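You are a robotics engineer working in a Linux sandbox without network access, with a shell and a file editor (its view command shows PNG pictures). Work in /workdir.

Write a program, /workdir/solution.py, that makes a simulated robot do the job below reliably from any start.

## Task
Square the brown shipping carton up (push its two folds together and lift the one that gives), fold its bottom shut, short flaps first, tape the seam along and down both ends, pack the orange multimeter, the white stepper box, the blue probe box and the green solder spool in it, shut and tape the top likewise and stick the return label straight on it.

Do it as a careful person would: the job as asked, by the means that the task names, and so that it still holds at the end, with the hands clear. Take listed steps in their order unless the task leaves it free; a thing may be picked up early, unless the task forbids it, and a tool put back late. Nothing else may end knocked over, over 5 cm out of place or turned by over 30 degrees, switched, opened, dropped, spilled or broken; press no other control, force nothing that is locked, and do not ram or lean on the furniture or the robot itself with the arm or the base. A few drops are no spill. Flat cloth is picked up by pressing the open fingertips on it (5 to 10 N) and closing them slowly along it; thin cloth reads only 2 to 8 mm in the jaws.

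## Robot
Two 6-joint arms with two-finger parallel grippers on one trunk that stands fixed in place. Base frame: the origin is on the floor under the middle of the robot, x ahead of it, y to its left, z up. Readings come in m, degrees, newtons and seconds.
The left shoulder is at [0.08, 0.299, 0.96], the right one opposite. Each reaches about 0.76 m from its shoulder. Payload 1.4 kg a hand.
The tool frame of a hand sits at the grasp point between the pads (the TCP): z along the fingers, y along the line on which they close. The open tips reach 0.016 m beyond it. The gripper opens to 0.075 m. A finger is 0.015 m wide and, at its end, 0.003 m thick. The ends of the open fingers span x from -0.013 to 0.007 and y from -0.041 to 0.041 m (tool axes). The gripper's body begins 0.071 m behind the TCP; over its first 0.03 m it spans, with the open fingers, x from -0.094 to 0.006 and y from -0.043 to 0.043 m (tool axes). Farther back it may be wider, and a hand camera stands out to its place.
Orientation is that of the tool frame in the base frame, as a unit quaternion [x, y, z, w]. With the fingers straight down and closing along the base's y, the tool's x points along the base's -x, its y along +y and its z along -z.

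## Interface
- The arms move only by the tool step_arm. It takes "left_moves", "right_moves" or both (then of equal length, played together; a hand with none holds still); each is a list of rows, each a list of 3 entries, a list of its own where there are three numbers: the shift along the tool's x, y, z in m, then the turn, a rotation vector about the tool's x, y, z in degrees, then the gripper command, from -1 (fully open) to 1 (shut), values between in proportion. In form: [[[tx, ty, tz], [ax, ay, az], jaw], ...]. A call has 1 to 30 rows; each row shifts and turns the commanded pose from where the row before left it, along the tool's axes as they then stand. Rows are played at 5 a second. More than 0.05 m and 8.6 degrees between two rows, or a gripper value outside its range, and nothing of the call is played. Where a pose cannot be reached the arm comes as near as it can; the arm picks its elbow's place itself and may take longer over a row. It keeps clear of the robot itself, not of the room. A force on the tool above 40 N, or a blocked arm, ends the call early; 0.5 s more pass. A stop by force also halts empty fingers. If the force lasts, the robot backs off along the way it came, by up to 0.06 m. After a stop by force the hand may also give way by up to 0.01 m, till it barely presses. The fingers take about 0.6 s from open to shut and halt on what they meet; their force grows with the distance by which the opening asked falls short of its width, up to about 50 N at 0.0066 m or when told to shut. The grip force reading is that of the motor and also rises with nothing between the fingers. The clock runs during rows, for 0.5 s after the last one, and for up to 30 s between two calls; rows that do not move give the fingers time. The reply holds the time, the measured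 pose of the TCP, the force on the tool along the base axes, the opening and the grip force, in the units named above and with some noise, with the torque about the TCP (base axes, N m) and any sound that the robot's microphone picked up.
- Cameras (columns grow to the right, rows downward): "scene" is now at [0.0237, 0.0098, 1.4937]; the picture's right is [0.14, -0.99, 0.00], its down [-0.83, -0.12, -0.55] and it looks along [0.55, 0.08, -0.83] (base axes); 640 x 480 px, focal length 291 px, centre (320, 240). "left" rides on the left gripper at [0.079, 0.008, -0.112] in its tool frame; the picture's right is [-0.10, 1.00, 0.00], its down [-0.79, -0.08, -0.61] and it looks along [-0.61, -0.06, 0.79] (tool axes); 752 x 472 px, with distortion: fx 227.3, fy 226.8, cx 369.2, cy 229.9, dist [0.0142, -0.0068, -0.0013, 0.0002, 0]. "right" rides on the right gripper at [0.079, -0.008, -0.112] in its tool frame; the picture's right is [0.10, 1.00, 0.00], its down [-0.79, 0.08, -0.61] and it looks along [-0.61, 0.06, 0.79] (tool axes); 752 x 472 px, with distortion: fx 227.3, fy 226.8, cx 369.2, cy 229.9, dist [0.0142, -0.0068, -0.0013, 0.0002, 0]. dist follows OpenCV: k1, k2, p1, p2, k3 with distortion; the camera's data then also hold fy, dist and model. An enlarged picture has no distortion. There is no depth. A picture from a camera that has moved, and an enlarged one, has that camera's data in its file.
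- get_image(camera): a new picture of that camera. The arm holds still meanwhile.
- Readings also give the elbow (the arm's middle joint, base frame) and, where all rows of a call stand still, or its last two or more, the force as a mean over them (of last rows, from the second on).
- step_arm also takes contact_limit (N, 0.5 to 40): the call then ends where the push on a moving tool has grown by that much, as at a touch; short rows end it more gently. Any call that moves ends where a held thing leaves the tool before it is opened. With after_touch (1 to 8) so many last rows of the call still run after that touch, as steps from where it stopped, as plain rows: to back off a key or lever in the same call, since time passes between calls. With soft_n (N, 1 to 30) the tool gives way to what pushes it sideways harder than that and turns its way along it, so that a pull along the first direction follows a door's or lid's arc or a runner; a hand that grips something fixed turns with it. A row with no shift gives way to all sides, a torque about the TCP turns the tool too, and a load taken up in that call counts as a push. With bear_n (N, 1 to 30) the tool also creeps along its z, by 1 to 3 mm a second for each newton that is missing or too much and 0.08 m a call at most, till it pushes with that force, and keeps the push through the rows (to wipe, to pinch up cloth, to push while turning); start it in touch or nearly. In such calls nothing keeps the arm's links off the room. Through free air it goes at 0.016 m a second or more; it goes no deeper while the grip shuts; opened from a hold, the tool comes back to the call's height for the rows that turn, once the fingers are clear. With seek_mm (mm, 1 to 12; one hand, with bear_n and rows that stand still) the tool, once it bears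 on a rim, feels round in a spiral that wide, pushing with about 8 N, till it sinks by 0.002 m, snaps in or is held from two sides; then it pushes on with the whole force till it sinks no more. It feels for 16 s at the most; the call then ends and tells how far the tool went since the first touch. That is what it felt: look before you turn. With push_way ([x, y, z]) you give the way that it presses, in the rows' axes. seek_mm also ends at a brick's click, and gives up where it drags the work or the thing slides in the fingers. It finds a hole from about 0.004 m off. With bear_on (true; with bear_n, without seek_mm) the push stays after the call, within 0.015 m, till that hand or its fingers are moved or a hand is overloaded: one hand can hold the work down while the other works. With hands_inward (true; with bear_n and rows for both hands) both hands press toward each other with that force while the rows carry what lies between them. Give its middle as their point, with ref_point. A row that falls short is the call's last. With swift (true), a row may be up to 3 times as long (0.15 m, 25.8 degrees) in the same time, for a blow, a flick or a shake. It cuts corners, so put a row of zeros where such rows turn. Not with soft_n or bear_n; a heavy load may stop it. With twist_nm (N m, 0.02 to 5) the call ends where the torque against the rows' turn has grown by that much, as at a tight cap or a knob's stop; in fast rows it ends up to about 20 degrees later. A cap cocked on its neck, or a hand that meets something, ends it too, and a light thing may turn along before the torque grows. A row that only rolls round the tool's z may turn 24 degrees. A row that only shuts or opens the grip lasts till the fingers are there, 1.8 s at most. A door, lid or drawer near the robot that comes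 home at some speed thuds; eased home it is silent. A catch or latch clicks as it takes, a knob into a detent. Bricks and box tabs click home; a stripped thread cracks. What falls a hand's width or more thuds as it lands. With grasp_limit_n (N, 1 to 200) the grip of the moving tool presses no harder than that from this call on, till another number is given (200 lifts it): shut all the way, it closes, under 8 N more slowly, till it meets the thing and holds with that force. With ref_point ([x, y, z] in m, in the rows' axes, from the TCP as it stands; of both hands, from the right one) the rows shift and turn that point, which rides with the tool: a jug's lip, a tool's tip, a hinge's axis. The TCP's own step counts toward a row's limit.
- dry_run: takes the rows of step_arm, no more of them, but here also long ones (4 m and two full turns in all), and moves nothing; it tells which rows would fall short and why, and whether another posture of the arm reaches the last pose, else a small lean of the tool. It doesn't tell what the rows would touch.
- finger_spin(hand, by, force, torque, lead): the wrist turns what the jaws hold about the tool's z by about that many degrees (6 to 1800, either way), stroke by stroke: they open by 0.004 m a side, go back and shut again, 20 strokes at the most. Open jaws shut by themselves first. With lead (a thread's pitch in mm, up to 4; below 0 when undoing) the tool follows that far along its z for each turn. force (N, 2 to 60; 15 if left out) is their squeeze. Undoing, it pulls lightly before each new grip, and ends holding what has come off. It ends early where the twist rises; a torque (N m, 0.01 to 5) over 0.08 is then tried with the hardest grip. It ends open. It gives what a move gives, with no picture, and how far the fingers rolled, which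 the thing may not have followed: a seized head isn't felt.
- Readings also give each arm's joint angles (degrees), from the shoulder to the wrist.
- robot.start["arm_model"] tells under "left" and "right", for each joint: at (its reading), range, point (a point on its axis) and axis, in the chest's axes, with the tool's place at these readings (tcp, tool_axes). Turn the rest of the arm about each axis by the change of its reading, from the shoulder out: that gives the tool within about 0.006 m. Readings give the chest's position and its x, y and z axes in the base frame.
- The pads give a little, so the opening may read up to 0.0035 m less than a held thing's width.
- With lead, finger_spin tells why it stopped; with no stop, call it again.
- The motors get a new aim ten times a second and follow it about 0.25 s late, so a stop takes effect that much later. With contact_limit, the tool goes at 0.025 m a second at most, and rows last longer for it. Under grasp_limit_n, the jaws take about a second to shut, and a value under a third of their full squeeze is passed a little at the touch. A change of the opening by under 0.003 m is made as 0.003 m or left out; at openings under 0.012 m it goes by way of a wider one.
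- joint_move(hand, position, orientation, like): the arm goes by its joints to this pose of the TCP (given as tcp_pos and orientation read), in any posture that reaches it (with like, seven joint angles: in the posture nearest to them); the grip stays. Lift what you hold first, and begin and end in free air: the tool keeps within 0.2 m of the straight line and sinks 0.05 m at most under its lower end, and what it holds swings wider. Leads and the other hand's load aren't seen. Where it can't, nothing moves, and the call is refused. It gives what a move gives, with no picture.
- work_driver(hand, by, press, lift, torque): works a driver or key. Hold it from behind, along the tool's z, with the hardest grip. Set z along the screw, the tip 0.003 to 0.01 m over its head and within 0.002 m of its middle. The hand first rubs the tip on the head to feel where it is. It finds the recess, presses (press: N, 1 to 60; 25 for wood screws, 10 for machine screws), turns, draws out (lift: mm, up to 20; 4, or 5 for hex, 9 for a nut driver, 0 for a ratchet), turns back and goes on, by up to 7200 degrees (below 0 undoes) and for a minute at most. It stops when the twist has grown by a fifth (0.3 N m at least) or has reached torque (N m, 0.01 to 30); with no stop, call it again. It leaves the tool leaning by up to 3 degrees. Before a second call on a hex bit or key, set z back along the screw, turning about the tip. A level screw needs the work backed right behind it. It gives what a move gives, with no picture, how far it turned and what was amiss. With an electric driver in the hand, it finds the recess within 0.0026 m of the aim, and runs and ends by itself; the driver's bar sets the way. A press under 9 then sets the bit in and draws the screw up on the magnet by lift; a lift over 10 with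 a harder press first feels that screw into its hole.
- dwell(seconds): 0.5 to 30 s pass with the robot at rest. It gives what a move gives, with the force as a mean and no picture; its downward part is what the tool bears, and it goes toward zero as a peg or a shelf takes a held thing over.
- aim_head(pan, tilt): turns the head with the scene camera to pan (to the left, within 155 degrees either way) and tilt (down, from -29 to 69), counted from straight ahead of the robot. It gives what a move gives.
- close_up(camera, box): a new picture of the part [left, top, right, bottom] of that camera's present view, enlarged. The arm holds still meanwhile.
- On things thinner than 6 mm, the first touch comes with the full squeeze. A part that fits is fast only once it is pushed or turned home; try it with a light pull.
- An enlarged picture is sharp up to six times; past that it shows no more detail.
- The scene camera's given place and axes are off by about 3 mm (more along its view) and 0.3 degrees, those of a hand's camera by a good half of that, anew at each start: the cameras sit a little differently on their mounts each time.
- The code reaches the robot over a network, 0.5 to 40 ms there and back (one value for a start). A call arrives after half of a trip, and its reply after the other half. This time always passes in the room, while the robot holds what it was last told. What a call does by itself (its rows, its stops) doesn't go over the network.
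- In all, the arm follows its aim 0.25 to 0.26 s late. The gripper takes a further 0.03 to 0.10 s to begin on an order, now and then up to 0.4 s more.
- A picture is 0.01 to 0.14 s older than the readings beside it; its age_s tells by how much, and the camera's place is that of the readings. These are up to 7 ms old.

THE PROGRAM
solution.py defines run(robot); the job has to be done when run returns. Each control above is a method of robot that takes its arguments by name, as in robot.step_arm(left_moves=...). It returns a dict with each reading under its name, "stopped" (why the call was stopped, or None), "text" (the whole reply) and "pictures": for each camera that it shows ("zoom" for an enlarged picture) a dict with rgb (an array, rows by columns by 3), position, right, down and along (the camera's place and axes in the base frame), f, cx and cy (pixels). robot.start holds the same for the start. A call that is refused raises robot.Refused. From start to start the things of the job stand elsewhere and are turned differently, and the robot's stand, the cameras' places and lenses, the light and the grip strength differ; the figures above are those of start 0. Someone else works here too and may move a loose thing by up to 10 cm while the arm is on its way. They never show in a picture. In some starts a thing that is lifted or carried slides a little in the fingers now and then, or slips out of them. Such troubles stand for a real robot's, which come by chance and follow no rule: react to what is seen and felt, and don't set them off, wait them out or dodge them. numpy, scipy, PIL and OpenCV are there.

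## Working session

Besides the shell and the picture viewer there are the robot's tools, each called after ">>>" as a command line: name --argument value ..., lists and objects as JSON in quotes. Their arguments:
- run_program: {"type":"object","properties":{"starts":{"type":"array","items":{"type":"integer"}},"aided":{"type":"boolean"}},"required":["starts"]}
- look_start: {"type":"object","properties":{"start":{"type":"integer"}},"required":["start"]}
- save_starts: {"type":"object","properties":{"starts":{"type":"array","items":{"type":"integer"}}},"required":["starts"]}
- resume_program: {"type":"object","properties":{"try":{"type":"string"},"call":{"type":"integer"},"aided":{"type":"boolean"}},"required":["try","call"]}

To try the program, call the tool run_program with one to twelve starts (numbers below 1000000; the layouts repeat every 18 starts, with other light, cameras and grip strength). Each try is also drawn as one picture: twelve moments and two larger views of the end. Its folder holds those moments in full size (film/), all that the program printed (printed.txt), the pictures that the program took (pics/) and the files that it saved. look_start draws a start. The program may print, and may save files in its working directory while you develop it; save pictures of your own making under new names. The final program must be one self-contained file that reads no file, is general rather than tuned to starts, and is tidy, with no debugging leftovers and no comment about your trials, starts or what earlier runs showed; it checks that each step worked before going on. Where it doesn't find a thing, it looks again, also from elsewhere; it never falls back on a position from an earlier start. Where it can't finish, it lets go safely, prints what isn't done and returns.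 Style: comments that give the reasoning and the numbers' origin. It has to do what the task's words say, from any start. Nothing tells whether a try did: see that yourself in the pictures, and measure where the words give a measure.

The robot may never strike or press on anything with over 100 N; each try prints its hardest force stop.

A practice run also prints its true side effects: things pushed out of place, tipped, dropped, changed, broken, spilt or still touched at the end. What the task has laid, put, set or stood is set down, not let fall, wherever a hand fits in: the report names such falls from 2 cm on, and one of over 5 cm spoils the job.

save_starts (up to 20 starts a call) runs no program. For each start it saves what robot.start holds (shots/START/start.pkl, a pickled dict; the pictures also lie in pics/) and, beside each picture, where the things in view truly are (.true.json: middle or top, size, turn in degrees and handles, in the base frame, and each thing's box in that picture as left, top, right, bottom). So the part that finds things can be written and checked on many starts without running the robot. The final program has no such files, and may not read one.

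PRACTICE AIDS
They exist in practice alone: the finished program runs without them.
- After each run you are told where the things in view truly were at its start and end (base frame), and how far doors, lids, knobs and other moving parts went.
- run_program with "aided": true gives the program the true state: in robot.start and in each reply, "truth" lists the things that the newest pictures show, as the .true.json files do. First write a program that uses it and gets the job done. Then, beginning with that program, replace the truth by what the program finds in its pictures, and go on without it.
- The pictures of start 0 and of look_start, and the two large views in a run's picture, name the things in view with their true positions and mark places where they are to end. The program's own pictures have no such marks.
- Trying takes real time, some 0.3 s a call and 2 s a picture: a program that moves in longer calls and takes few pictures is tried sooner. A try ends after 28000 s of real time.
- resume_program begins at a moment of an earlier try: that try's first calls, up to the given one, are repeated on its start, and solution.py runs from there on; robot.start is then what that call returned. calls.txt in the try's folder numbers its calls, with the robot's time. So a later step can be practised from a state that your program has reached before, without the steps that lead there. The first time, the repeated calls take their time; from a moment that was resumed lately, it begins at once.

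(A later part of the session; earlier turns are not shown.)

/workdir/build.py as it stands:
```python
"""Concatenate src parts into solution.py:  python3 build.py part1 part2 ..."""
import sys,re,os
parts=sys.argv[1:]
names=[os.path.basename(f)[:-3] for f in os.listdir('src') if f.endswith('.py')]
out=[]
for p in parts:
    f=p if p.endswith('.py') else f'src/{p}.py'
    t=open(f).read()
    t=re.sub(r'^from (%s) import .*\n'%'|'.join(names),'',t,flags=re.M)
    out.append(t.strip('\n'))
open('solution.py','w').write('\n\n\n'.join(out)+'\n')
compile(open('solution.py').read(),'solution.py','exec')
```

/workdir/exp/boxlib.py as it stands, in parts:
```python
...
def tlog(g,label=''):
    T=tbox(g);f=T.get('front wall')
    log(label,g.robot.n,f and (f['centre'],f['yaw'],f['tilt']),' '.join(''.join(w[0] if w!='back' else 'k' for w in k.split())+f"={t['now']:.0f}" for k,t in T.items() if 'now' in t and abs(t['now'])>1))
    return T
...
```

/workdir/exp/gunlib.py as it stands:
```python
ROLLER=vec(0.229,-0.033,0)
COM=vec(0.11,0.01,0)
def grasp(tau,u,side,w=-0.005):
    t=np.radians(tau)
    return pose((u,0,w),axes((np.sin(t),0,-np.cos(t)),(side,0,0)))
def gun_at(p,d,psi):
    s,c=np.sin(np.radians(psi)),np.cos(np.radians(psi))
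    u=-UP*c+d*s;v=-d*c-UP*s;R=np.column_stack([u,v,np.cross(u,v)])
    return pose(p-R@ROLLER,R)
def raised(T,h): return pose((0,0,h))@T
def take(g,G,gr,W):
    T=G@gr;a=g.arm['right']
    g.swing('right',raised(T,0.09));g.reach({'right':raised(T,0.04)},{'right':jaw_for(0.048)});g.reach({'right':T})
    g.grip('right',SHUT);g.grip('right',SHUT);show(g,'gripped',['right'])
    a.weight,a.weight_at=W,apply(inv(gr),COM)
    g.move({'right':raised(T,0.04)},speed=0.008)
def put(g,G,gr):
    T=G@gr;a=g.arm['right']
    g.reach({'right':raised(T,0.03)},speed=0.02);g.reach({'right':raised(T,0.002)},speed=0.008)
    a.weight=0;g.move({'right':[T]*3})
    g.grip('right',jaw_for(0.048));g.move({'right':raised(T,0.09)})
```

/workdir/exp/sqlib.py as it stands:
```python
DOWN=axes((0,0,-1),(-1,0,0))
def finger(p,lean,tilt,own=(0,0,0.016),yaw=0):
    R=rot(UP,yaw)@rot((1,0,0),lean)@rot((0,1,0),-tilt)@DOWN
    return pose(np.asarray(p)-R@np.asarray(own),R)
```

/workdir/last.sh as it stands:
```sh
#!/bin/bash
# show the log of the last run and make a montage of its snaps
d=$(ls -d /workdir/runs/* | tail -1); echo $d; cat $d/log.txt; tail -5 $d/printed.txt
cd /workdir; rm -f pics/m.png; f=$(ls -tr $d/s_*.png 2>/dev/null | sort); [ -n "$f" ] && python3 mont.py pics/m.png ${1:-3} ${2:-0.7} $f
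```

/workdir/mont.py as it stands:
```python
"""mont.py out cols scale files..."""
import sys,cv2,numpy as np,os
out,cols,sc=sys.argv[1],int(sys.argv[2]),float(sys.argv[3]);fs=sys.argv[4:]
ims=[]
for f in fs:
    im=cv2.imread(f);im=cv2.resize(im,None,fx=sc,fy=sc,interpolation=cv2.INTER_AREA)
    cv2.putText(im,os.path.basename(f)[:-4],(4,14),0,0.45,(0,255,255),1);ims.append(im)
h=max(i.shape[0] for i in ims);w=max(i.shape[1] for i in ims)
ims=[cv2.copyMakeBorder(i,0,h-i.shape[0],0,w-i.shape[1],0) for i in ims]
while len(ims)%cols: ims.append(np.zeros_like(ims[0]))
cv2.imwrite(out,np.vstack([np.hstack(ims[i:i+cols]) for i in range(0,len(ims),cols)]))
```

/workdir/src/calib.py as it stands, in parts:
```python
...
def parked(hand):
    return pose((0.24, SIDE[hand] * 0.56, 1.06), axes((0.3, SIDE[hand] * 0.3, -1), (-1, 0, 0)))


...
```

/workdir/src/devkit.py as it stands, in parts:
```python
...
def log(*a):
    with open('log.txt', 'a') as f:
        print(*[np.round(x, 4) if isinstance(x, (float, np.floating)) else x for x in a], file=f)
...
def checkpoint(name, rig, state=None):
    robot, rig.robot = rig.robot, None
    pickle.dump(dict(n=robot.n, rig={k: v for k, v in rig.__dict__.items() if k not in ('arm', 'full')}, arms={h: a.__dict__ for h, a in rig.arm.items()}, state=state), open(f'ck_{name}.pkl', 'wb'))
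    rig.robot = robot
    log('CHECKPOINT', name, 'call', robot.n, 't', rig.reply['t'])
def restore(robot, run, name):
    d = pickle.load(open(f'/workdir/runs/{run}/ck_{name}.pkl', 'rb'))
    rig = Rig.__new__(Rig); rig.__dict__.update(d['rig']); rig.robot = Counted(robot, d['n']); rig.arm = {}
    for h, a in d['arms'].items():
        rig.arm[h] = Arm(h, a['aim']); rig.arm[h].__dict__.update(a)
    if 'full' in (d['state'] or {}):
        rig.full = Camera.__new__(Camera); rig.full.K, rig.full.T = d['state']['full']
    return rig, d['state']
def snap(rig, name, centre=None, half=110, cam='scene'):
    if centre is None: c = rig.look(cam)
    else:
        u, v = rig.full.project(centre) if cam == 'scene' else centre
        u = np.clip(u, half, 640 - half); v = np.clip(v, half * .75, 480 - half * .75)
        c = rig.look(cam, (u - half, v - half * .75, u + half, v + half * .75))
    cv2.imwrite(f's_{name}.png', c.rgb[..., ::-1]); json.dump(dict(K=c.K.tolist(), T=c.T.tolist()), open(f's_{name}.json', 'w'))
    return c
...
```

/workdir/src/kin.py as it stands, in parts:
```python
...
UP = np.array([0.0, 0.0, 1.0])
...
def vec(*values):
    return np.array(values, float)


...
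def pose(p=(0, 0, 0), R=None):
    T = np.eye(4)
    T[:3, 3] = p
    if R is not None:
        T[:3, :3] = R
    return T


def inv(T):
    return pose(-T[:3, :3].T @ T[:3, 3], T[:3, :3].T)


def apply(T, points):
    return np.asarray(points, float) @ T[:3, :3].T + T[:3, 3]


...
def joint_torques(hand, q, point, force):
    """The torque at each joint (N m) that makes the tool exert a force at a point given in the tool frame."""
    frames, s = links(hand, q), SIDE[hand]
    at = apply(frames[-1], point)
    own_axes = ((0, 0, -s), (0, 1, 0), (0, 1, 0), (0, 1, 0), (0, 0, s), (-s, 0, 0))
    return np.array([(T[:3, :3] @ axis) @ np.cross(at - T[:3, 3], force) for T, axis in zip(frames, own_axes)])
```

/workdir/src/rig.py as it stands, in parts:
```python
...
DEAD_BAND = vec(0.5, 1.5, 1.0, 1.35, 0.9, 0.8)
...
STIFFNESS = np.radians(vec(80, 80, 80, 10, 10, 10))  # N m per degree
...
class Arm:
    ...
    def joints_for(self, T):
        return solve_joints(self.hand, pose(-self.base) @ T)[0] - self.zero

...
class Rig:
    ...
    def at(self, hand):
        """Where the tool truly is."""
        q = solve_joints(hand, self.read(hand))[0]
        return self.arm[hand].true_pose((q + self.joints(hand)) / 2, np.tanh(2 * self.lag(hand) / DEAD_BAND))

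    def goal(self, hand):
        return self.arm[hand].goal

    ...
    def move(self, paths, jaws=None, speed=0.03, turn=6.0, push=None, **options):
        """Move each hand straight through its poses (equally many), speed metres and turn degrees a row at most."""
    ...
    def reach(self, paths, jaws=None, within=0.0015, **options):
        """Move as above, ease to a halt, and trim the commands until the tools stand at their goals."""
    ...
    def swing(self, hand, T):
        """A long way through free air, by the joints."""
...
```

```bash
cd /workdir; ./last.sh 4 0.6
```

```text
/workdir/runs/043_start0
00 [378] roller [-0.0006 -0.1348  0.1334] F [-0.4785 -1.4245 -8.09  ] Fl [ 0.547 -0.221 15.26 ] lag [ 0.6 -3.4 -2.3 -5.   0.1  2.4]
 380 ([0.397, -0.001, 0.861], -68.0, 90) lbf=95 lw=88 kbf=89 fbf=90 kw=92 rbf=97 ftf=1
  NOTE call 381 heard: rip
01 [381] roller [ 0.0002 -0.1235  0.1341] F [  6.9652 -10.256   -6.4   ] Fl [ 1.9115 -0.3409 15.3   ] lag [ 1.8 -3.3  0.3 -3.4 -4.   5.3]
 383 ([0.397, -0.001, 0.861], -68.0, 90) lbf=95 lw=88 kbf=89 fbf=90 kw=92 rbf=97 ftf=1
  NOTE call 384 heard: rip
02 [384] roller [-0.0009 -0.1228  0.1663] F [ -0.9796  -4.0262 -10.2   ] Fl [ 0.9628 -0.8204 14.9   ] lag [ 1.7 -3.3 -2.4 -0.4 -4.3  5.2]
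 386 ([0.397, -0.001, 0.861], -68.0, 90) lbf=95 lw=88 kbf=89 fbf=90 kw=92 rbf=97 ftf=1
  NOTE call 387 heard: snap
03 [387] roller [-0.0169 -0.1253  0.1412] F [ 1.0143 -2.0276 -8.6   ] Fl [ 0.1124  0.2782 15.3   ] lag [ 0.7 -3.3 -2.2 -2.2  0.   0.4]
 389 ([0.397, -0.001, 0.861], -68.0, 90) lbf=95 lw=88 kbf=89 fbf=90 kw=92 rbf=97 ftf=1
04 [390] roller [-0.0287 -0.1237  0.1294] F [ 0.709  -4.3849 -9.8   ] Fl [ 0.6134  0.1836 15.3   ] lag [ 1.6 -3.4 -2.6 -1.6 -2.6  2.8]
 392 ([0.397, -0.001, 0.861], -68.0, 90) lbf=95 lw=88 kbf=89 fbf=90 kw=92 rbf=97 ftf=1
05 [393] roller [-0.043  -0.1111  0.1211] F [-5.9301 -7.203  -7.3   ] Fl [-0.2997 -0.7417 14.4   ] lag [ 2.4 -0.7 -3.4 -3.  -4.4  4.9]
 395 ([0.384, 0.009, 0.861], -73.0, 90) lbf=95 lw=88 kbf=89 fbf=90 kw=92 rbf=97 ftf=1
06 [396] roller [-0.0525 -0.0784  0.1144] F [-10.6522  -8.7465  -8.2   ] Fl [ 1.1145  0.089  14.5   ] lag [ 2.4  0.2 -3.5 -4.7 -4.3  6.8]
 398 ([0.369, 0.041, 0.861], -77.0, 90) lbf=95 lw=88 kbf=89 fbf=90 kw=92 rbf=97 rw=88
t: 384.2
left_tcp_pos: [0.4422, 0.0943, 0.9337]
left_orientation: [0.503, 0.74, -0.219, 0.389]
left_wrist_force: [1.0, 0.5, 14.5]
left_ft_torque: [-0.05, 0.24, 0.01]
left_width: 0.0503
left_finger_force: 0.0
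left_joint angles: [18.6, 10.2, 0.0, 116.3, 10.3, 55.6, -35.7]
left_elbow: [0.1228, 0.2789, 1.2199]
right_tcp_pos: [0.4881, -0.0787, 1.045]
right_orientation: [-0.122, 0.833, 0.081, 0.533]
right_wrist_force: [-6.6, -12.1, -8.2]
right_ft_torque: [-0.78, -0.36, 0.27]
right_width: 0.0219
right_finger_force: 49.8
right_joint angles: [31.2, 3.4, 0.0, 108.8, 3.2, 102.9, 6.3]
right_elbow: [0.091, -0.2811, 1.224]
right joints allow a turn about the tool's z of: [100.0, -130.0]
chest position: [-0.0, -0.0002, 0.9599]
chest axes: [[1.0, 0.0, 0.0001], [0.0, 1.0, 0.0002], [-0.0001, -0.0002, 1.0]]
head pan, tilt: [-0.1, 52.0]
stops so far: 1, the hardest at 40 N
CHECKPOINT half call 398 t 384.2
```

View /workdir/pics/m.png

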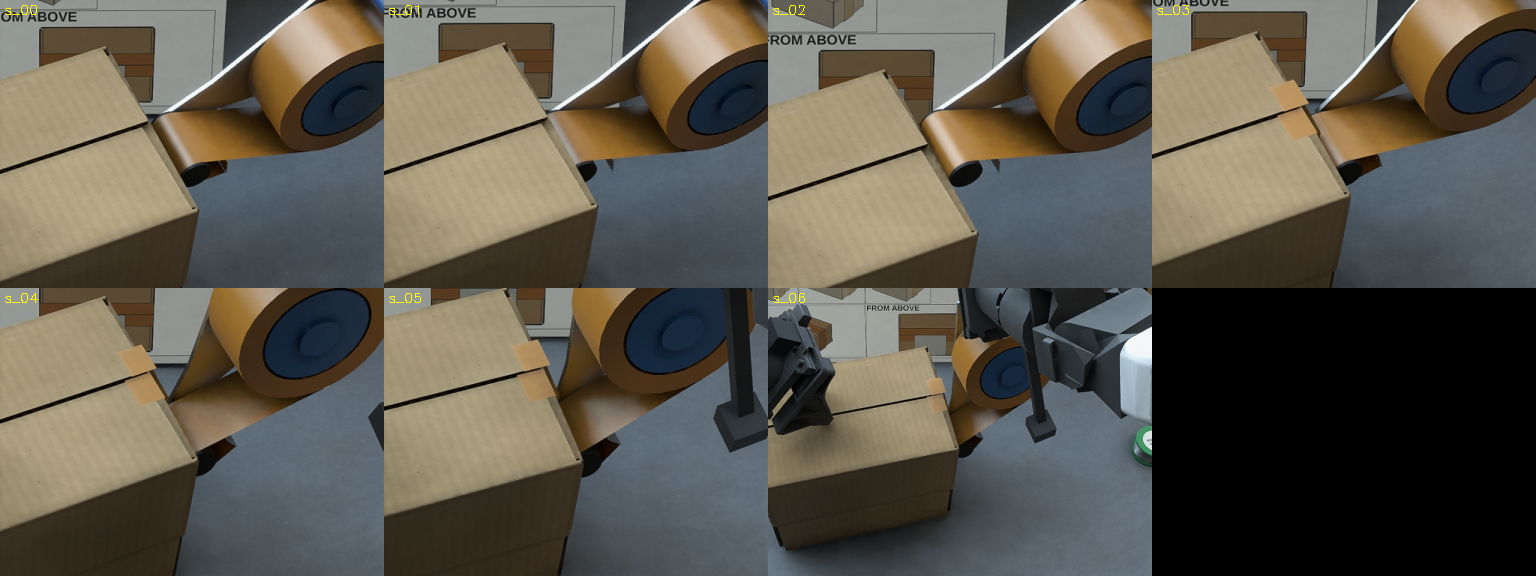

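```bash
cd /workdir; cat >> exp/gunlib.py <<'EOF'
def felt(g,h):
    """force that the tool exerts at push_at, from the joints' deflection"""
    a=g.arm[h];q=a.joints_for(a.goal);miss=q-a.joints_for(g.at(h))
    J=np.array([joint_torques(h,q,a.push_at,e) for e in np.eye(3)]).T/STIFFNESS[:,None]
    return a.push+np.linalg.lstsq(J/DEAD_BAND[:,None],miss/DEAD_BAND,rcond=None)[0]
EOF
cat > exp/e23.py <<'EOF'
def run(robot):
    g,st=restore(robot,'042_start0','held');W=st['W']
    B=grasp(15,0.04,1);a=g.arm['right'];a.push_at=apply(inv(B),ROLLER);d=W[:3,1];top=0.169;R=0.012
    T=lambda y,z,psi:gun_at(apply(W,(0,y,z)),d,psi)@B
    def rep(n,pic=True,half=50):
        r=apply(inv(W)@g.at('right')@inv(B),ROLLER);log(n,f'[{g.robot.n}] roller',r,'miss',((r-apply(inv(W)@g.goal('right')@inv(B),ROLLER))*1000).round(),'felt',(W[:3,:3].T@felt(g,'right')).round(1))
        if pic: snap(g,n,apply(W,r+vec(0,-0.01,0)),half)
    F=lambda y,z:{'right':d*y+UP*z}
    y0=-0.1135-R
    g.reach({'right':T(y0-0.01,top-0.035,45)});rep('00',False)
    g.move({'right':[T(y0,top-0.035,45)]*4},speed=0.004,push=F(2,0));rep('01',False)
    g.move({'right':[T(y0,top-0.02,45)]*2},speed=0.005);rep('02',False)
    g.move({'right':[T(y0,top-0.005,45)]*2},speed=0.005);rep('03',False)
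    g.move({'right':[T(y0,top+0.01,45)]*2},speed=0.005,push=F(0,0));rep('04')
    g.move({'right':[T(y0,top+0.04,45)]*2},speed=0.005);rep('05')
    g.move({'right':[T(y0+0.03,top+0.045,30)]*2},speed=0.005);rep('06')
    g.move({'right':[T(y0+0.06,top+0.035,15)]*2},speed=0.005);rep('07')
    g.move({'right':[T(y0+0.075,top+R,10)]*2},speed=0.005);rep('08')
    g.move({'right':[T(y0+0.08,top+R,10)]*2},speed=0.005,push=F(0,-3));rep('09')
    g.move({'right':[T(y0+0.11,top+R,10)]*2},speed=0.005);rep('10')
    g.move({'right':[T(y0+0.14,top+R,10)]*2},speed=0.005);rep('11',half=90);tlog(g)
    checkpoint('half',g,st)
EOF
python3 build.py kin rig calib devkit exp/sqlib.py exp/boxlib.py exp/gunlib.py exp/e23.py
```

```text
(no output)
```

>>> resume_program --try "042_start0" --call 375 --aided true

```text
start 0: the program ran to its end; ended at 389 s after 21 calls; force stops 0; side effects: pc carton back bottom is still touched; pc carton front bottom is still touched; pc gun is still touched; picture: runs/044_start0/film.png
truly, at the start (base frame, m): brown shipping carton middle [0.487, 0.125, 0.742], turned -90.0 degrees; orange multimeter middle [0.372, 0.333, 0.755], turned 164.0 degrees; brown shipping carton inside top [0.447, 0.125, 0.818], turned -90.0 degrees; white stepper box middle [0.362, 0.445, 0.759], turned -40.0 degrees; blue probe box middle [0.495, 0.316, 0.752], turned -167.0 degrees; green solder spool middle [0.492, -0.36, 0.754], turned -75.0 degrees; return label middle [0.597, 0.36, 0.815], turned -90.0 degrees; brown shipping carton back bottom flap middle [0.403, -0.025, 0.751], turned to 0.0 degrees (shut 90.0, open 0.0); brown shipping carton left bottom flap middle [0.407, 0.16, 0.748], turned to 0.0 degrees (shut 90.0, open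 0.0); brown shipping carton front bottom flap middle [0.403, 0.125, 0.742], turned to 0.0 degrees (shut 90.0, open 0.0); brown shipping carton back wall middle [0.487, -0.025, 0.751], turned to 178.0 degrees (shut 90.0, open 0.0); brown shipping carton left wall middle [0.487, 0.16, 0.748], turned to 2.0 degrees (shut 90.0, open 0.0); brown shipping carton left top flap middle [0.567, 0.16, 0.748], turned to 0.0 degrees (shut 90.0, open 0.0); brown shipping carton back top flap middle [0.571, -0.025, 0.751], turned to 0.0 degrees (shut 90.0, open 0.0); white sleeve middle [0.399, 0.586, 0.762], turned 90.0 degrees; label feeder middle [0.623, 0.36, 0.777], turned -90.0 degrees
truly, at the end (base frame, m): brown shipping carton middle [0.397, -0.001, 0.861], turned -68.0 degrees; orange multimeter middle [0.372, 0.333, 0.755], turned 164.0 degrees; brown shipping carton inside top [0.468, 0.028, 0.901], turned -68.0 degrees; white stepper box middle [0.362, 0.445, 0.759], turned -40.0 degrees; blue probe box middle [0.495, 0.316, 0.752], turned -167.0 degrees; green solder spool middle [0.492, -0.36, 0.754], turned -75.0 degrees; brown shipping carton left bottom flap middle [0.44, 0.093, 0.9], turned to 95.1 degrees (shut 90.0, open 0.0); brown shipping carton left wall middle [0.427, 0.129, 0.861], turned to 87.9 degrees (shut 90.0, open 0.0); blue tape gun middle [0.485, -0.033, 1.052], turned 106.0 degrees; brown shipping carton back bottom flap middle [0.506, 0.038, 0.907], turned to 90.0 degrees (shut 90.0, open 0.0); brown shipping carton front bottom flap middle [0.433, 0.013, 0.907], turned to 90.5 degrees (shut 90.0, open 0.0); brown shipping carton back wall middle [0.541, 0.052, 0.861], turned to 92.1 degrees (shut 90.0, open 0.0); brown shipping carton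 left top flap middle [0.427, 0.129, 0.781], turned to -0.0 degrees (shut 90.0, open 0.0); brown shipping carton right bottom flap middle [0.499, -0.042, 0.899], turned to 96.8 degrees (shut 90.0, open 0.0); brown shipping carton back top flap middle [0.541, 0.052, 0.778], turned to 0.3 degrees (shut 90.0, open 0.0); brown shipping carton front top flap middle [0.398, -0.001, 0.778], turned to 1.1 degrees (shut 90.0, open 0.0)
truly, parts that move: brown shipping carton back bottom flap turns from 90 (shut) to 0 (open) degrees: 0 at the start, 0 to 90 on the way, 90 at the end; brown shipping carton left bottom flap turns from 90 (shut) to 0 (open) degrees: 0 at the start, 0 to 95.1 on the way, 95.1 at the end; brown shipping carton front bottom flap turns from 90 (shut) to 0 (open) degrees: 0 at the start, 0 to 90.5 on the way, 90.5 at the end; brown shipping carton back wall turns from 90 (shut) to 0 (open) degrees: 178 at the start, 92.1 to 178 on the way, 92.1 at the end; brown shipping carton left wall turns from 90 (shut) to 0 (open) degrees: 2 at the start, 2 to 87.9 on the way, 87.9 at the end; brown shipping carton left top flap turns from 90 (shut) to 0 (open) degrees: 0 at the start, 0 to 0 on the way, -0 at the end; brown shipping carton back top flap turns from 90 (shut) to 0 (open) degrees: 0 at the start, 0 to 0.3 on the way, 0.3 at the end; brown shipping carton right bottom flap turns from 90 (shut) to 0 (open) degrees: 96.8 at the start, 96.8 to 96.8 on the way, 96.8 at the end
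```

```bash
cd /workdir; ./last.sh 4 0.6
```

```text
/workdir/runs/044_start0
00 [376] roller [-0.0011 -0.1344  0.1338] miss [-1.  1. -0.] felt [ 0.2  0.  -0.1]
01 [377] roller [-0.0012 -0.1243  0.1309] miss [-1.  1. -3.] felt [-0.2  1.7  0.2]
02 [378] roller [-0.0013 -0.1246  0.1438] miss [-1.  1. -5.] felt [-0.7  1.5  0.4]
03 [379] roller [-0.0007 -0.1243  0.1597] miss [-1.  1. -4.] felt [-0.9  1.3  0.5]
04 [380] roller [-0.0007 -0.123   0.1756] miss [-1.  2. -3.] felt [-1.3 -1.   0.5]
05 [382] roller [-0.0006 -0.1224  0.2058] miss [-1.  3. -3.] felt [-1.4 -1.2  0.6]
06 [384] roller [-0.0016 -0.0937  0.2099] miss [-2.  2. -4.] felt [-1.2 -0.9  1. ]
07 [386] roller [-0.003  -0.0644  0.2001] miss [-3.  1. -4.] felt [ 0.2 -0.1 -0.1]
08 [388] roller [-0.0001 -0.0494  0.1815] miss [-0.  1.  1.] felt [ 0.5  0.  -0.6]
09 [390] roller [-0.0009 -0.0466  0.1794] miss [-1. -1. -2.] felt [ 0.  0. -3.]
  NOTE call 392 heard: rip
10 [392] roller [ 0.0006 -0.0156  0.179 ] miss [ 1. -0. -2.] felt [-1.4 -0.5 -1.6]
11 [394] roller [0.0008 0.013  0.1794] miss [ 1. -1. -2.] felt [-0.9 -0.3 -2.1]
 396 ([0.397, -0.001, 0.861], -68.0, 90) lbf=95 lw=88 kbf=90 fbf=90 kw=92 rbf=97 ftf=1
CHECKPOINT half call 396 t 388.5
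```

View /workdir/pics/m.png

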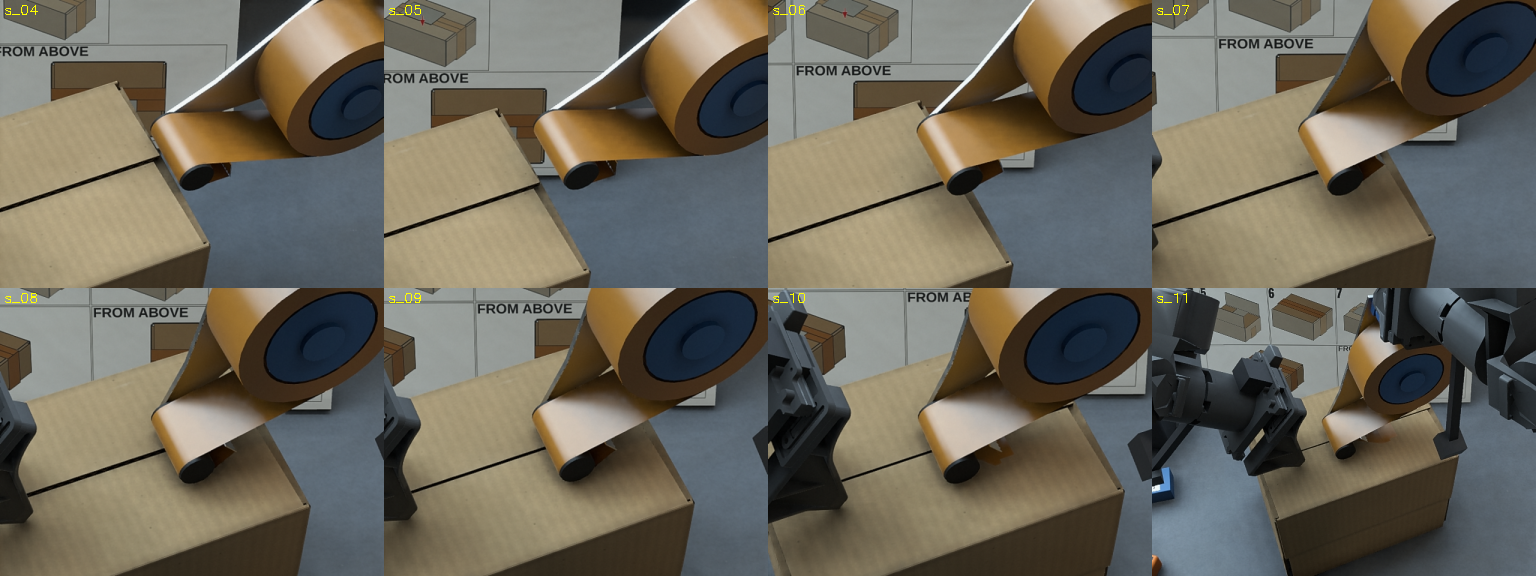

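```bash
cd /workdir; cat > exp/e23.py <<'EOF'
def run(robot):
    g,st=restore(robot,'042_start0','held');W=st['W']
    B=grasp(15,0.04,1);a=g.arm['right'];a.push_at=apply(inv(B),ROLLER);d=W[:3,1];top=0.169;R=0.012
    T=lambda y,z,psi:gun_at(apply(W,(0,y,z)),d,psi)@B
    def rep(n,pic=True,half=50):
        r=apply(inv(W)@g.at('right')@inv(B),ROLLER);log(n,f'[{g.robot.n}] roller',r,'miss',((r-apply(inv(W)@g.goal('right')@inv(B),ROLLER))*1000).round(),'felt',(W[:3,:3].T@felt(g,'right')).round(1))
        if pic: snap(g,n,apply(W,r+vec(0,-0.01,0)),half)
    F=lambda y,z:{'right':d*y+UP*z}
    y0=-0.1135-R
    g.reach({'right':T(y0-0.01,top-0.035,45)});rep('00',False)
    g.move({'right':[T(y0,top-0.035,45)]*4},speed=0.004,push=F(4,0));rep('01',False)
    g.move({'right':[T(y0,top-0.02,45)]*2},speed=0.005);rep('02',False)
    g.move({'right':[T(y0,top-0.008,45)]*2},speed=0.005);rep('03',False)
    g.move({'right':[T(y0,top-0.005,45)]*2},speed=0.005,push=F(0,0))
    g.move({'right':[T(y0,top+0.03,45)]*2},speed=0.005);rep('05')
    g.move({'right':[T(y0+0.03,top+0.035,30)]*2},speed=0.005);rep('06')
    g.move({'right':[T(y0+0.05,top+R,15)]*2},speed=0.005);rep('08')
    g.move({'right':[T(y0+0.055,top+R,10)]*2},speed=0.005,push=F(0,-4))
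    g.move({'right':[T(y0+0.14,top+R,10)]*2},speed=0.005);rep('11',half=90);tlog(g)
    checkpoint('half',g,st)
    L=g.goal('left');g.move({'left':[pose((0,0,0.003))@L]*2},push={'left':vec(0,0,0)});g.move({'left':pose(0.03*d+0.03*UP)@L});tlog(g)
    g.swing('left',parked('left'));rep('12',half=90)
    g.move({'right':[T(0.10,top+R,-10)]*2},speed=0.005);rep('13',half=70);tlog(g)
    g.move({'right':[T(0.10,top+R,-10)]*2},push=F(0,0))
    checkpoint('end',g,st)
    g.move({'right':[T(0.16,top+R,-20)]*2},speed=0.005);rep('14');tlog(g)
    g.move({'right':[T(0.155,top-0.02,-40)]*2},speed=0.005);rep('15')
    g.move({'right':[T(0.128,top-0.048,-50)]*2},speed=0.005);rep('16');tlog(g)
    g.move({'right':[T(0.132,top-0.05,-30)]*2},speed=0.005);rep('17')
    g.move({'right':[T(0.14,top-0.052,-10)]*2},speed=0.005);rep('18')
    g.move({'right':[T(0.17,top-0.03,-10),T(0.17,top+0.05,-10),T(-0.15,top+0.08,20)]},speed=0.02);tlog(g)
    snap(g,'19',W[:3,3]+0.15*UP,90)
EOF
python3 build.py kin rig calib devkit exp/sqlib.py exp/boxlib.py exp/gunlib.py exp/e23.py
```

```text
(no output)
```

>>> resume_program --try "042_start0" --call 375 --aided true

```text
start 0: the program ran to its end; ended at 426 s after 42 calls; force stops 0; side effects: pc gun is still touched; picture: runs/045_start0/film.png
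truly, at the start (base frame, m): brown shipping carton middle [0.487, 0.125, 0.742], turned -90.0 degrees; orange multimeter middle [0.372, 0.333, 0.755], turned 164.0 degrees; brown shipping carton inside top [0.447, 0.125, 0.818], turned -90.0 degrees; white stepper box middle [0.362, 0.445, 0.759], turned -40.0 degrees; blue probe box middle [0.495, 0.316, 0.752], turned -167.0 degrees; green solder spool middle [0.492, -0.36, 0.754], turned -75.0 degrees; return label middle [0.597, 0.36, 0.815], turned -90.0 degrees; brown shipping carton back bottom flap middle [0.403, -0.025, 0.751], turned to 0.0 degrees (shut 90.0, open 0.0); brown shipping carton left bottom flap middle [0.407, 0.16, 0.748], turned to 0.0 degrees (shut 90.0, open 0.0); brown shipping carton front bottom flap middle [0.403, 0.125, 0.742], turned to 0.0 degrees (shut 90.0, open 0.0); brown shipping carton back wall middle [0.487, -0.025, 0.751], turned to 178.0 degrees (shut 90.0, open 0.0); brown shipping carton left wall middle [0.487, 0.16, 0.748], turned to 2.0 degrees (shut 90.0, open 0.0); brown shipping carton left top flap middle [0.567, 0.16, 0.748], turned to 0.0 degrees (shut 90.0, open 0.0); brown shipping carton back top flap middle [0.571, -0.025, 0.751], turned to 0.0 degrees (shut 90.0, open 0.0); white sleeve middle [0.399, 0.586, 0.762], turned 90.0 degrees; label feeder middle [0.623, 0.36, 0.777], turned -90.0 degrees
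truly, at the end (base frame, m): brown shipping carton middle [0.403, -0.013, 0.861], turned -67.0 degrees; orange multimeter middle [0.372, 0.333, 0.755], turned 164.0 degrees; brown shipping carton inside top [0.473, 0.017, 0.901], turned -67.0 degrees; white stepper box middle [0.362, 0.445, 0.759], turned -40.0 degrees; blue probe box middle [0.495, 0.316, 0.752], turned -167.0 degrees; green solder spool middle [0.492, -0.36, 0.754], turned -75.0 degrees; return label middle [0.597, 0.36, 0.815], turned -90.0 degrees; blue tape gun middle [0.553, -0.209, 1.099], turned 110.0 degrees; brown shipping carton right bottom flap middle [0.505, -0.053, 0.899], turned to 96.7 degrees (shut 90.0, open 0.0); brown shipping carton right wall middle [0.519, -0.088, 0.861], turned to 87.9 degrees (shut 90.0, open 0.0); brown shipping carton back bottom flap middle [0.511, 0.027, 0.907], turned to 89.9 degrees (shut 90.0, open 0.0); brown shipping carton front bottom flap middle [0.438, 0.002, 0.907], turned to 90.4 degrees (shut 90.0, open 0.0); white sleeve middle [0.399, 0.586, 0.762], turned 90.0 degrees; white sleeve middle [0.399, 0.612, 0.762], turned 90.0 degrees; white sleeve middle [0.399, 0.638, 0.762], turned 90.0 degrees; white sleeve middle [0.399, 0.664, 0.762], turned 90.0 degrees
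truly, parts that move: brown shipping carton back bottom flap turns from 90 (shut) to 0 (open) degrees: 0 at the start, 0 to 90 on the way, 89.9 at the end; brown shipping carton left bottom flap turns from 90 (shut) to 0 (open) degrees: 0 at the start, 0 to 95.1 on the way, 95 at the end; brown shipping carton front bottom flap turns from 90 (shut) to 0 (open) degrees: 0 at the start, 0 to 90.5 on the way, 90.4 at the end; brown shipping carton back wall turns from 90 (shut) to 0 (open) degrees: 178 at the start, 92.1 to 178 on the way, 92.1 at the end; brown shipping carton left wall turns from 90 (shut) to 0 (open) degrees: 2 at the start, 2 to 87.9 on the way, 87.9 at the end; brown shipping carton left top flap turns from 90 (shut) to 0 (open) degrees: 0 at the start, 0 to 0 on the way, -0 at the end; brown shipping carton back top flap turns from 90 (shut) to 0 (open) degrees: 0 at the start, 0 to 0.3 on the way, 0.3 at the end; brown shipping carton right bottom flap turns from 90 (shut) to 0 (open) degrees: 96.8 at the start, 96.7 to 96.8 on the way, 96.7 at the end
```

```bash
cd /workdir; ./last.sh 4 0.6
```

```text
/workdir/runs/045_start0
00 [378] roller [-0.0006 -0.1352  0.133 ] miss [-1.  0. -1.] felt [-0.1 -0.   0. ]
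  NOTE call 379 heard: rip
01 [379] roller [-0.0002 -0.1235  0.1329] miss [-0.  2. -1.] felt [-0.5  3.4  0.1]
02 [380] roller [-0.0007 -0.1235  0.1446] miss [-1.  2. -4.] felt [-0.9  3.3  0.3]
03 [381] roller [-0.0002 -0.1236  0.1555] miss [-0.  2. -6.] felt [-1.   3.2  0.4]
05 [383] roller [ 0.0012 -0.1252  0.194 ] miss [ 1.  0. -5.] felt [-1.2 -0.8  0.5]
06 [385] roller [-0.0011 -0.0951  0.1987] miss [-1.  0. -5.] felt [-0.7 -0.5  0.6]
08 [387] roller [ 0.0017 -0.0735  0.1829] miss [2. 2. 2.] felt [ 0.2 -0.1 -0.4]
  NOTE call 389 heard: snap, rip
  NOTE call 390 heard: rip, rip
11 [390] roller [0.0012 0.0097 0.1792] miss [ 1. -5. -2.] felt [-1.3 -0.1 -2.8]
 392 ([0.397, -0.001, 0.861], -68.0, 90) lbf=95 lw=88 kbf=90 fbf=90 kw=92 rbf=97 ftf=1
CHECKPOINT half call 392 t 388.9
 395 ([0.397, -0.001, 0.861], -68.0, 90) lbf=95 lw=88 kbf=90 fbf=90 kw=92 rbf=97
12 [396] roller [0.0018 0.0104 0.1794] miss [ 2. -4. -2.] felt [-1.6 -0.3 -2.5]
  NOTE call 398 heard: rip, rip, rip, rip
13 [399] roller [0.0002 0.0937 0.1803] miss [ 0. -6. -1.] felt [-0.7  0.3 -3.5]
 401 ([0.397, -0.001, 0.861], -68.0, 90) lbf=95 lw=88 kbf=90 fbf=90 kw=92 ftf=1
CHECKPOINT end call 402 t 401.4
14 [403] roller [0.0004 0.1652 0.1809] miss [ 0.  5. -0.] felt [-0.3 -0.4  0.6]
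 405 ([0.397, -0.001, 0.861], -68.0, 90) lbf=95 lw=88 kbf=90 fbf=90 kw=92 rbf=97
15 [406] roller [-0.0009  0.1561  0.1459] miss [-1.  1. -3.] felt [-2.5 -0.3  0.6]
16 [408] roller [0.0012 0.1303 0.1233] miss [1. 2. 2.] felt [-0.2 -0.   0.7]
 410 ([0.397, -0.001, 0.861], -68.0, 90) lbf=95 lw=88 kbf=90 fbf=90 kw=92 rbf=97 ftf=1
17 [411] roller [0.0012 0.1345 0.1115] miss [ 1.  3. -7.] felt [-0.4 -0.   0.4]
18 [413] roller [0.0029 0.1498 0.1177] miss [ 3. 10.  1.] felt [-0.1 -0.5 -0.1]
  NOTE call 415 heard: snap
 416 ([0.403, -0.013, 0.861], -67.0, 90) kbf=90 fbf=90 rbf=97
```

View /workdir/pics/m.png

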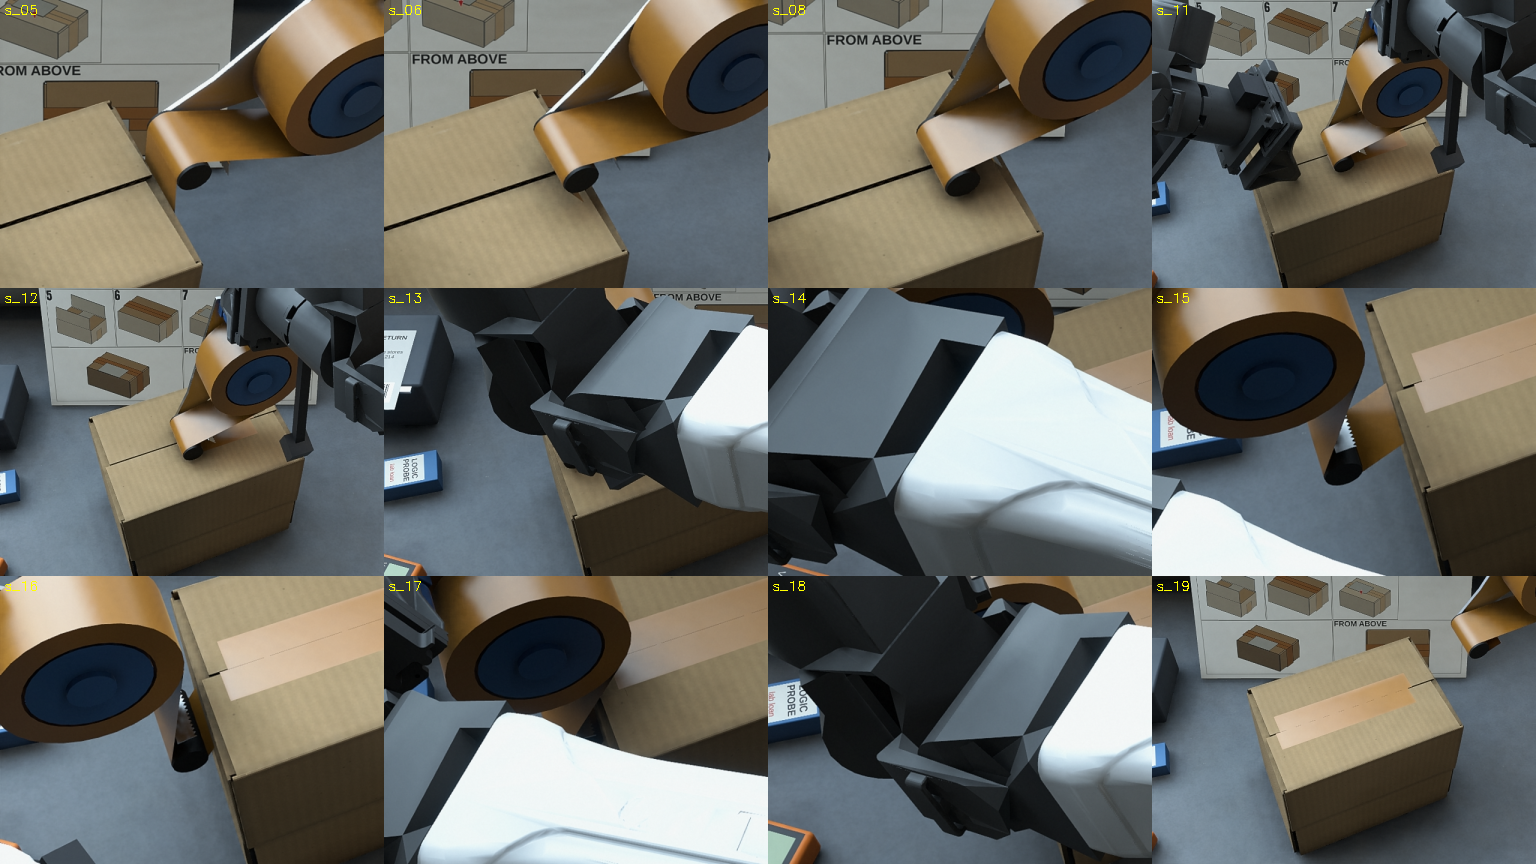

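```bash
cd /workdir; cat > exp/e24.py <<'EOF'
def run(robot):
    g,st=restore(robot,'042_start0','held');W=st['W']
    B=grasp(15,0.04,1);a=g.arm['right'];a.push_at=apply(inv(B),ROLLER);d=W[:3,1];top=0.169;R=0.012
    T=lambda y,z,psi:gun_at(apply(W,(0,y,z)),d,psi)@B
    def rep(n,pic=True,half=50):
        r=apply(inv(W)@g.at('right')@inv(B),ROLLER);log(n,f'[{g.robot.n}] roller',r,'miss',((r-apply(inv(W)@g.goal('right')@inv(B),ROLLER))*1000).round(),'felt',(W[:3,:3].T@felt(g,'right')).round(1))
        if pic: snap(g,n,apply(W,r+vec(0,-0.01,0)),half)
    F=lambda y,z:{'right':d*y+UP*z}
    z=top+R-0.002
    g.move({'right':[T(-0.14,top+0.04,20),T(-0.10,top+0.04,0)]},speed=0.01)
    g.reach({'right':T(-0.10,z+0.002,0)});rep('00',False)
    y=-0.10
    for f in (1.5,2,2.5,3,3.5):
        y+=0.006
        g.move({'right':[T(y-0.006,z,0)]*2+[T(y,z,0)]*2},speed=0.003,push={'right':[-f*UP]*4});rep(f'f{f}',False)
    g.move({'right':[T(y+0.01,z,0)]*2},speed=0.003);y+=0.01;rep('01')
    for k,gap in enumerate((0.015,0.025,0.032,0.04)):
        if k==2:
            L=g.goal('left');g.move({'left':[pose((0,0,0.003))@L]*2},push={'left':vec(0,0,0)});g.move({'left':pose(0.03*d+0.03*UP)@L});g.swing('left',parked('left'));tlog(g)
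        g.move({'right':[T(y,z+0.003,0)]*2},push=F(0,0));rep('up',False)
        y+=gap
        g.move({'right':[T(y,z+0.003,0)]*2},speed=0.005);rep(f'gap {gap}',False)
        g.move({'right':[T(y,z,0)]*3},push=F(0,-4));rep('down',False)
        y+=0.006
        g.move({'right':[T(y,z,0)]*2},speed=0.003);rep('on',False)
    for psi in (20,35,45,50,55,60):
        g.move({'right':[T(y,z,psi)]*2},turn=3);rep(f'psi{psi}',psi in (45,60))
    g.move({'right':[T(y,z+0.003,60)]*2},push=F(0,0));rep('up',False)
    g.move({'right':[T(y,z+0.03,60)]},speed=0.01);rep('up',False)
    g.move({'right':[T(-0.2,top+0.08,30)]},speed=0.02);tlog(g)
    snap(g,'z',W[:3,3]+0.15*UP,70)
EOF
python3 build.py kin rig calib devkit exp/sqlib.py exp/boxlib.py exp/gunlib.py exp/e24.py
```

```text
(no output)
```

>>> resume_program --try "042_start0" --call 375 --aided true

```text
start 0: the program ran to its end; ended at 421 s after 43 calls; force stops 0; side effects: pc gun is still touched; picture: runs/046_start0/film.png
truly, at the start (base frame, m): brown shipping carton middle [0.487, 0.125, 0.742], turned -90.0 degrees; orange multimeter middle [0.372, 0.333, 0.755], turned 164.0 degrees; brown shipping carton inside top [0.447, 0.125, 0.818], turned -90.0 degrees; white stepper box middle [0.362, 0.445, 0.759], turned -40.0 degrees; blue probe box middle [0.495, 0.316, 0.752], turned -167.0 degrees; green solder spool middle [0.492, -0.36, 0.754], turned -75.0 degrees; return label middle [0.597, 0.36, 0.815], turned -90.0 degrees; brown shipping carton back bottom flap middle [0.403, -0.025, 0.751], turned to 0.0 degrees (shut 90.0, open 0.0); brown shipping carton left bottom flap middle [0.407, 0.16, 0.748], turned to 0.0 degrees (shut 90.0, open 0.0); brown shipping carton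 front bottom flap middle [0.403, 0.125, 0.742], turned to 0.0 degrees (shut 90.0, open 0.0); brown shipping carton back wall middle [0.487, -0.025, 0.751], turned to 178.0 degrees (shut 90.0, open 0.0); brown shipping carton left wall middle [0.487, 0.16, 0.748], turned to 2.0 degrees (shut 90.0, open 0.0); brown shipping carton left top flap middle [0.567, 0.16, 0.748], turned to 0.0 degrees (shut 90.0, open 0.0); brown shipping carton back top flap middle [0.571, -0.025, 0.751], turned to 0.0 degrees (shut 90.0, open 0.0); white sleeve middle [0.399, 0.586, 0.762], turned 90.0 degrees; label feeder middle [0.623, 0.36, 0.777], turned -90.0 degrees
truly, at the end (base frame, m): brown shipping carton middle [0.401, 0.001, 0.861], turned -67.0 degrees; orange multimeter middle [0.372, 0.333, 0.755], turned 164.0 degrees; brown shipping carton inside top [0.472, 0.03, 0.901], turned -67.0 degrees; white stepper box middle [0.362, 0.445, 0.759], turned -40.0 degrees; blue probe box middle [0.495, 0.316, 0.752], turned -167.0 degrees; green solder spool middle [0.492, -0.36, 0.754], turned -75.0 degrees; return label middle [0.597, 0.36, 0.815], turned -90.0 degrees; blue tape gun middle [0.577, -0.269, 1.086], turned 110.0 degrees; brown shipping carton right bottom flap middle [0.503, -0.04, 0.899], turned to 96.8 degrees (shut 90.0, open 0.0); brown shipping carton right wall middle [0.516, -0.076, 0.861], turned to 87.8 degrees (shut 90.0, open 0.0); white sleeve middle [0.399, 0.586, 0.762], turned 90.0 degrees; white sleeve middle [0.399, 0.612, 0.762], turned 90.0 degrees; white sleeve middle [0.399, 0.638, 0.762], turned 90.0 degrees; white sleeve middle [0.399, 0.664, 0.762], turned 90.0 degrees; ball castor middle [0.444, 0.625, 0.765], turned -90.0 degrees;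 red thumb nut middle [0.358, 0.734, 0.746], turned -90.0 degrees
truly, parts that move: brown shipping carton back bottom flap turns from 90 (shut) to 0 (open) degrees: 0 at the start, 0 to 89.8 on the way, 89.7 at the end; brown shipping carton left bottom flap turns from 90 (shut) to 0 (open) degrees: 0 at the start, 0 to 95.1 on the way, 95.1 at the end; brown shipping carton front bottom flap turns from 90 (shut) to 0 (open) degrees: 0 at the start, 0 to 90.5 on the way, 90.4 at the end; brown shipping carton back wall turns from 90 (shut) to 0 (open) degrees: 178 at the start, 92.1 to 178 on the way, 92.2 at the end; brown shipping carton left wall turns from 90 (shut) to 0 (open) degrees: 2 at the start, 2 to 87.9 on the way, 87.8 at the end; brown shipping carton left top flap turns from 90 (shut) to 0 (open) degrees: 0 at the start, 0 to 0 on the way, -0 at the end; brown shipping carton back top flap turns from 90 (shut) to 0 (open) degrees: 0 at the start, 0 to 8.9 on the way, 1.9 at the end; brown shipping carton right bottom flap turns from 90 (shut) to 0 (open) degrees: 96.8 at the start, 96.8 to 96.8 on the way, 96.8 at the end
```

```bash
cd /workdir; ./last.sh 2 0.8
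```

```text
/workdir/runs/046_start0
00 [378] roller [ 0.0025 -0.0999  0.1806] miss [ 2.  0. -0.] felt [-1.5 -0.3  1.3]
f1.5 [379] roller [ 0.0029 -0.096   0.1798] miss [ 3. -2.  1.] felt [-1.4 -0.  -0.3]
f2 [380] roller [ 0.0022 -0.0901  0.1799] miss [ 2. -2.  1.] felt [-1.   0.  -1.3]
f2.5 [381] roller [ 0.0026 -0.0851  0.1791] miss [ 3. -3.  0.] felt [-1.7 -0.  -1. ]
  NOTE call 382 heard: rip
f3 [382] roller [ 0.0027 -0.0806  0.1792] miss [ 3. -5.  0.] felt [-1.5  0.1 -1.7]
f3.5 [383] roller [ 0.0027 -0.0755  0.1793] miss [ 3. -5.  0.] felt [-1.8  0.2 -1.9]
  NOTE call 384 heard: rip
01 [384] roller [ 0.0034 -0.0641  0.1788] miss [ 3. -4. -0.] felt [-1.7  0.1 -2.1]
up [386] roller [ 0.0021 -0.0614  0.1794] miss [ 2. -1. -3.] felt [-2.7 -0.4  2.5]
gap 0.015 [387] roller [ 0.0017 -0.0431  0.1798] miss [ 2.  2. -2.] felt [-2.4 -0.6  2.3]
  NOTE call 388 heard: rip
down [388] roller [ 0.001  -0.043   0.1787] miss [ 1.  2. -0.] felt [-1.1 -0.3 -2.9]
on [389] roller [ 0.002  -0.0412  0.179 ] miss [ 2. -2.  0.] felt [-1.3 -0.1 -2.9]
up [390] roller [ 0.0024 -0.0409  0.1797] miss [ 2. -2. -2.] felt [-2.6 -0.4  2.4]
gap 0.025 [391] roller [ 0.0015 -0.0118  0.1804] miss [ 1.  2. -2.] felt [-2.  -0.6  1.9]
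  NOTE call 392 heard: rip
down [392] roller [ 0.0019 -0.0117  0.1794] miss [2. 2. 0.] felt [-1.2 -0.3 -3. ]
on [393] roller [ 0.0026 -0.0101  0.1788] miss [ 3. -2. -0.] felt [-1.8 -0.2 -2.5]
 397 ([0.397, -0.001, 0.861], -68.0, 90) lbf=95 lw=88 kbf=90 fbf=90 kw=92 rbf=97 ftf=1 rw=88
up [398] roller [ 0.0033 -0.0092  0.18  ] miss [ 3. -1. -2.] felt [-2.6 -0.4  2.3]
gap 0.032 [399] roller [0.0015 0.0268 0.1806] miss [ 1.  3. -1.] felt [-2.2 -0.7  2. ]
  NOTE call 400 heard: rip
down [400] roller [0.0015 0.0273 0.1795] miss [2. 3. 0.] felt [-1.3 -0.5 -2.9]
on [401] roller [0.0034 0.0306 0.1795] miss [3. 1. 1.] felt [-1.7 -0.3 -2.6]
up [402] roller [0.0002 0.0331 0.1807] miss [ 0.  3. -1.] felt [-1.  -0.3  0.9]
gap 0.04 [403] roller [0.0008 0.0722 0.1812] miss [ 1.  2. -1.] felt [-1.2 -0.4  1. ]
  NOTE call 404 heard: rip
down [404] roller [0.0009 0.0724 0.1797] miss [1. 2. 1.] felt [-0.9 -0.3 -3.3]
on [405] roller [0.0028 0.075  0.1799] miss [ 3. -1.  1.] felt [-1.3 -0.1 -3.2]
  NOTE call 406 heard: rip
psi20 [406] roller [0.0023 0.0731 0.1806] miss [ 2. -3.  2.] felt [-0.3  0.2 -3.8]
psi35 [407] roller [0.0026 0.0713 0.1801] miss [ 3. -5.  1.] felt [ 1.9  2.2 -5.9]
psi45 [408] roller [0.0033 0.0727 0.1866] miss [ 3. -3.  8.] felt [ 1.2  1.6 -4.3]
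psi50 [410] roller [0.0106 0.071  0.1981] miss [11. -5. 19.] felt [ 1.9  3.  -5.5]
psi55 [411] roller [0.0145 0.07   0.2096] miss [15. -6. 31.] felt [ 2.3  4.  -6.5]
psi60 [412] roller [0.0193 0.0701 0.2198] miss [19. -6. 41.] felt [ 0.6  2.4 -6. ]
up [414] roller [0.0167 0.0724 0.2247] miss [17. -4. 43.] felt [ 0.7  2.2 -2.6]
up [415] roller [0.0077 0.0724 0.2252] miss [ 8. -4. 16.] felt [ 1.2  2.4 -2.1]
  NOTE call 416 heard: snap
 417 ([0.401, 0.001, 0.861], -67.0, 90) kbf=90 rbf=97
```

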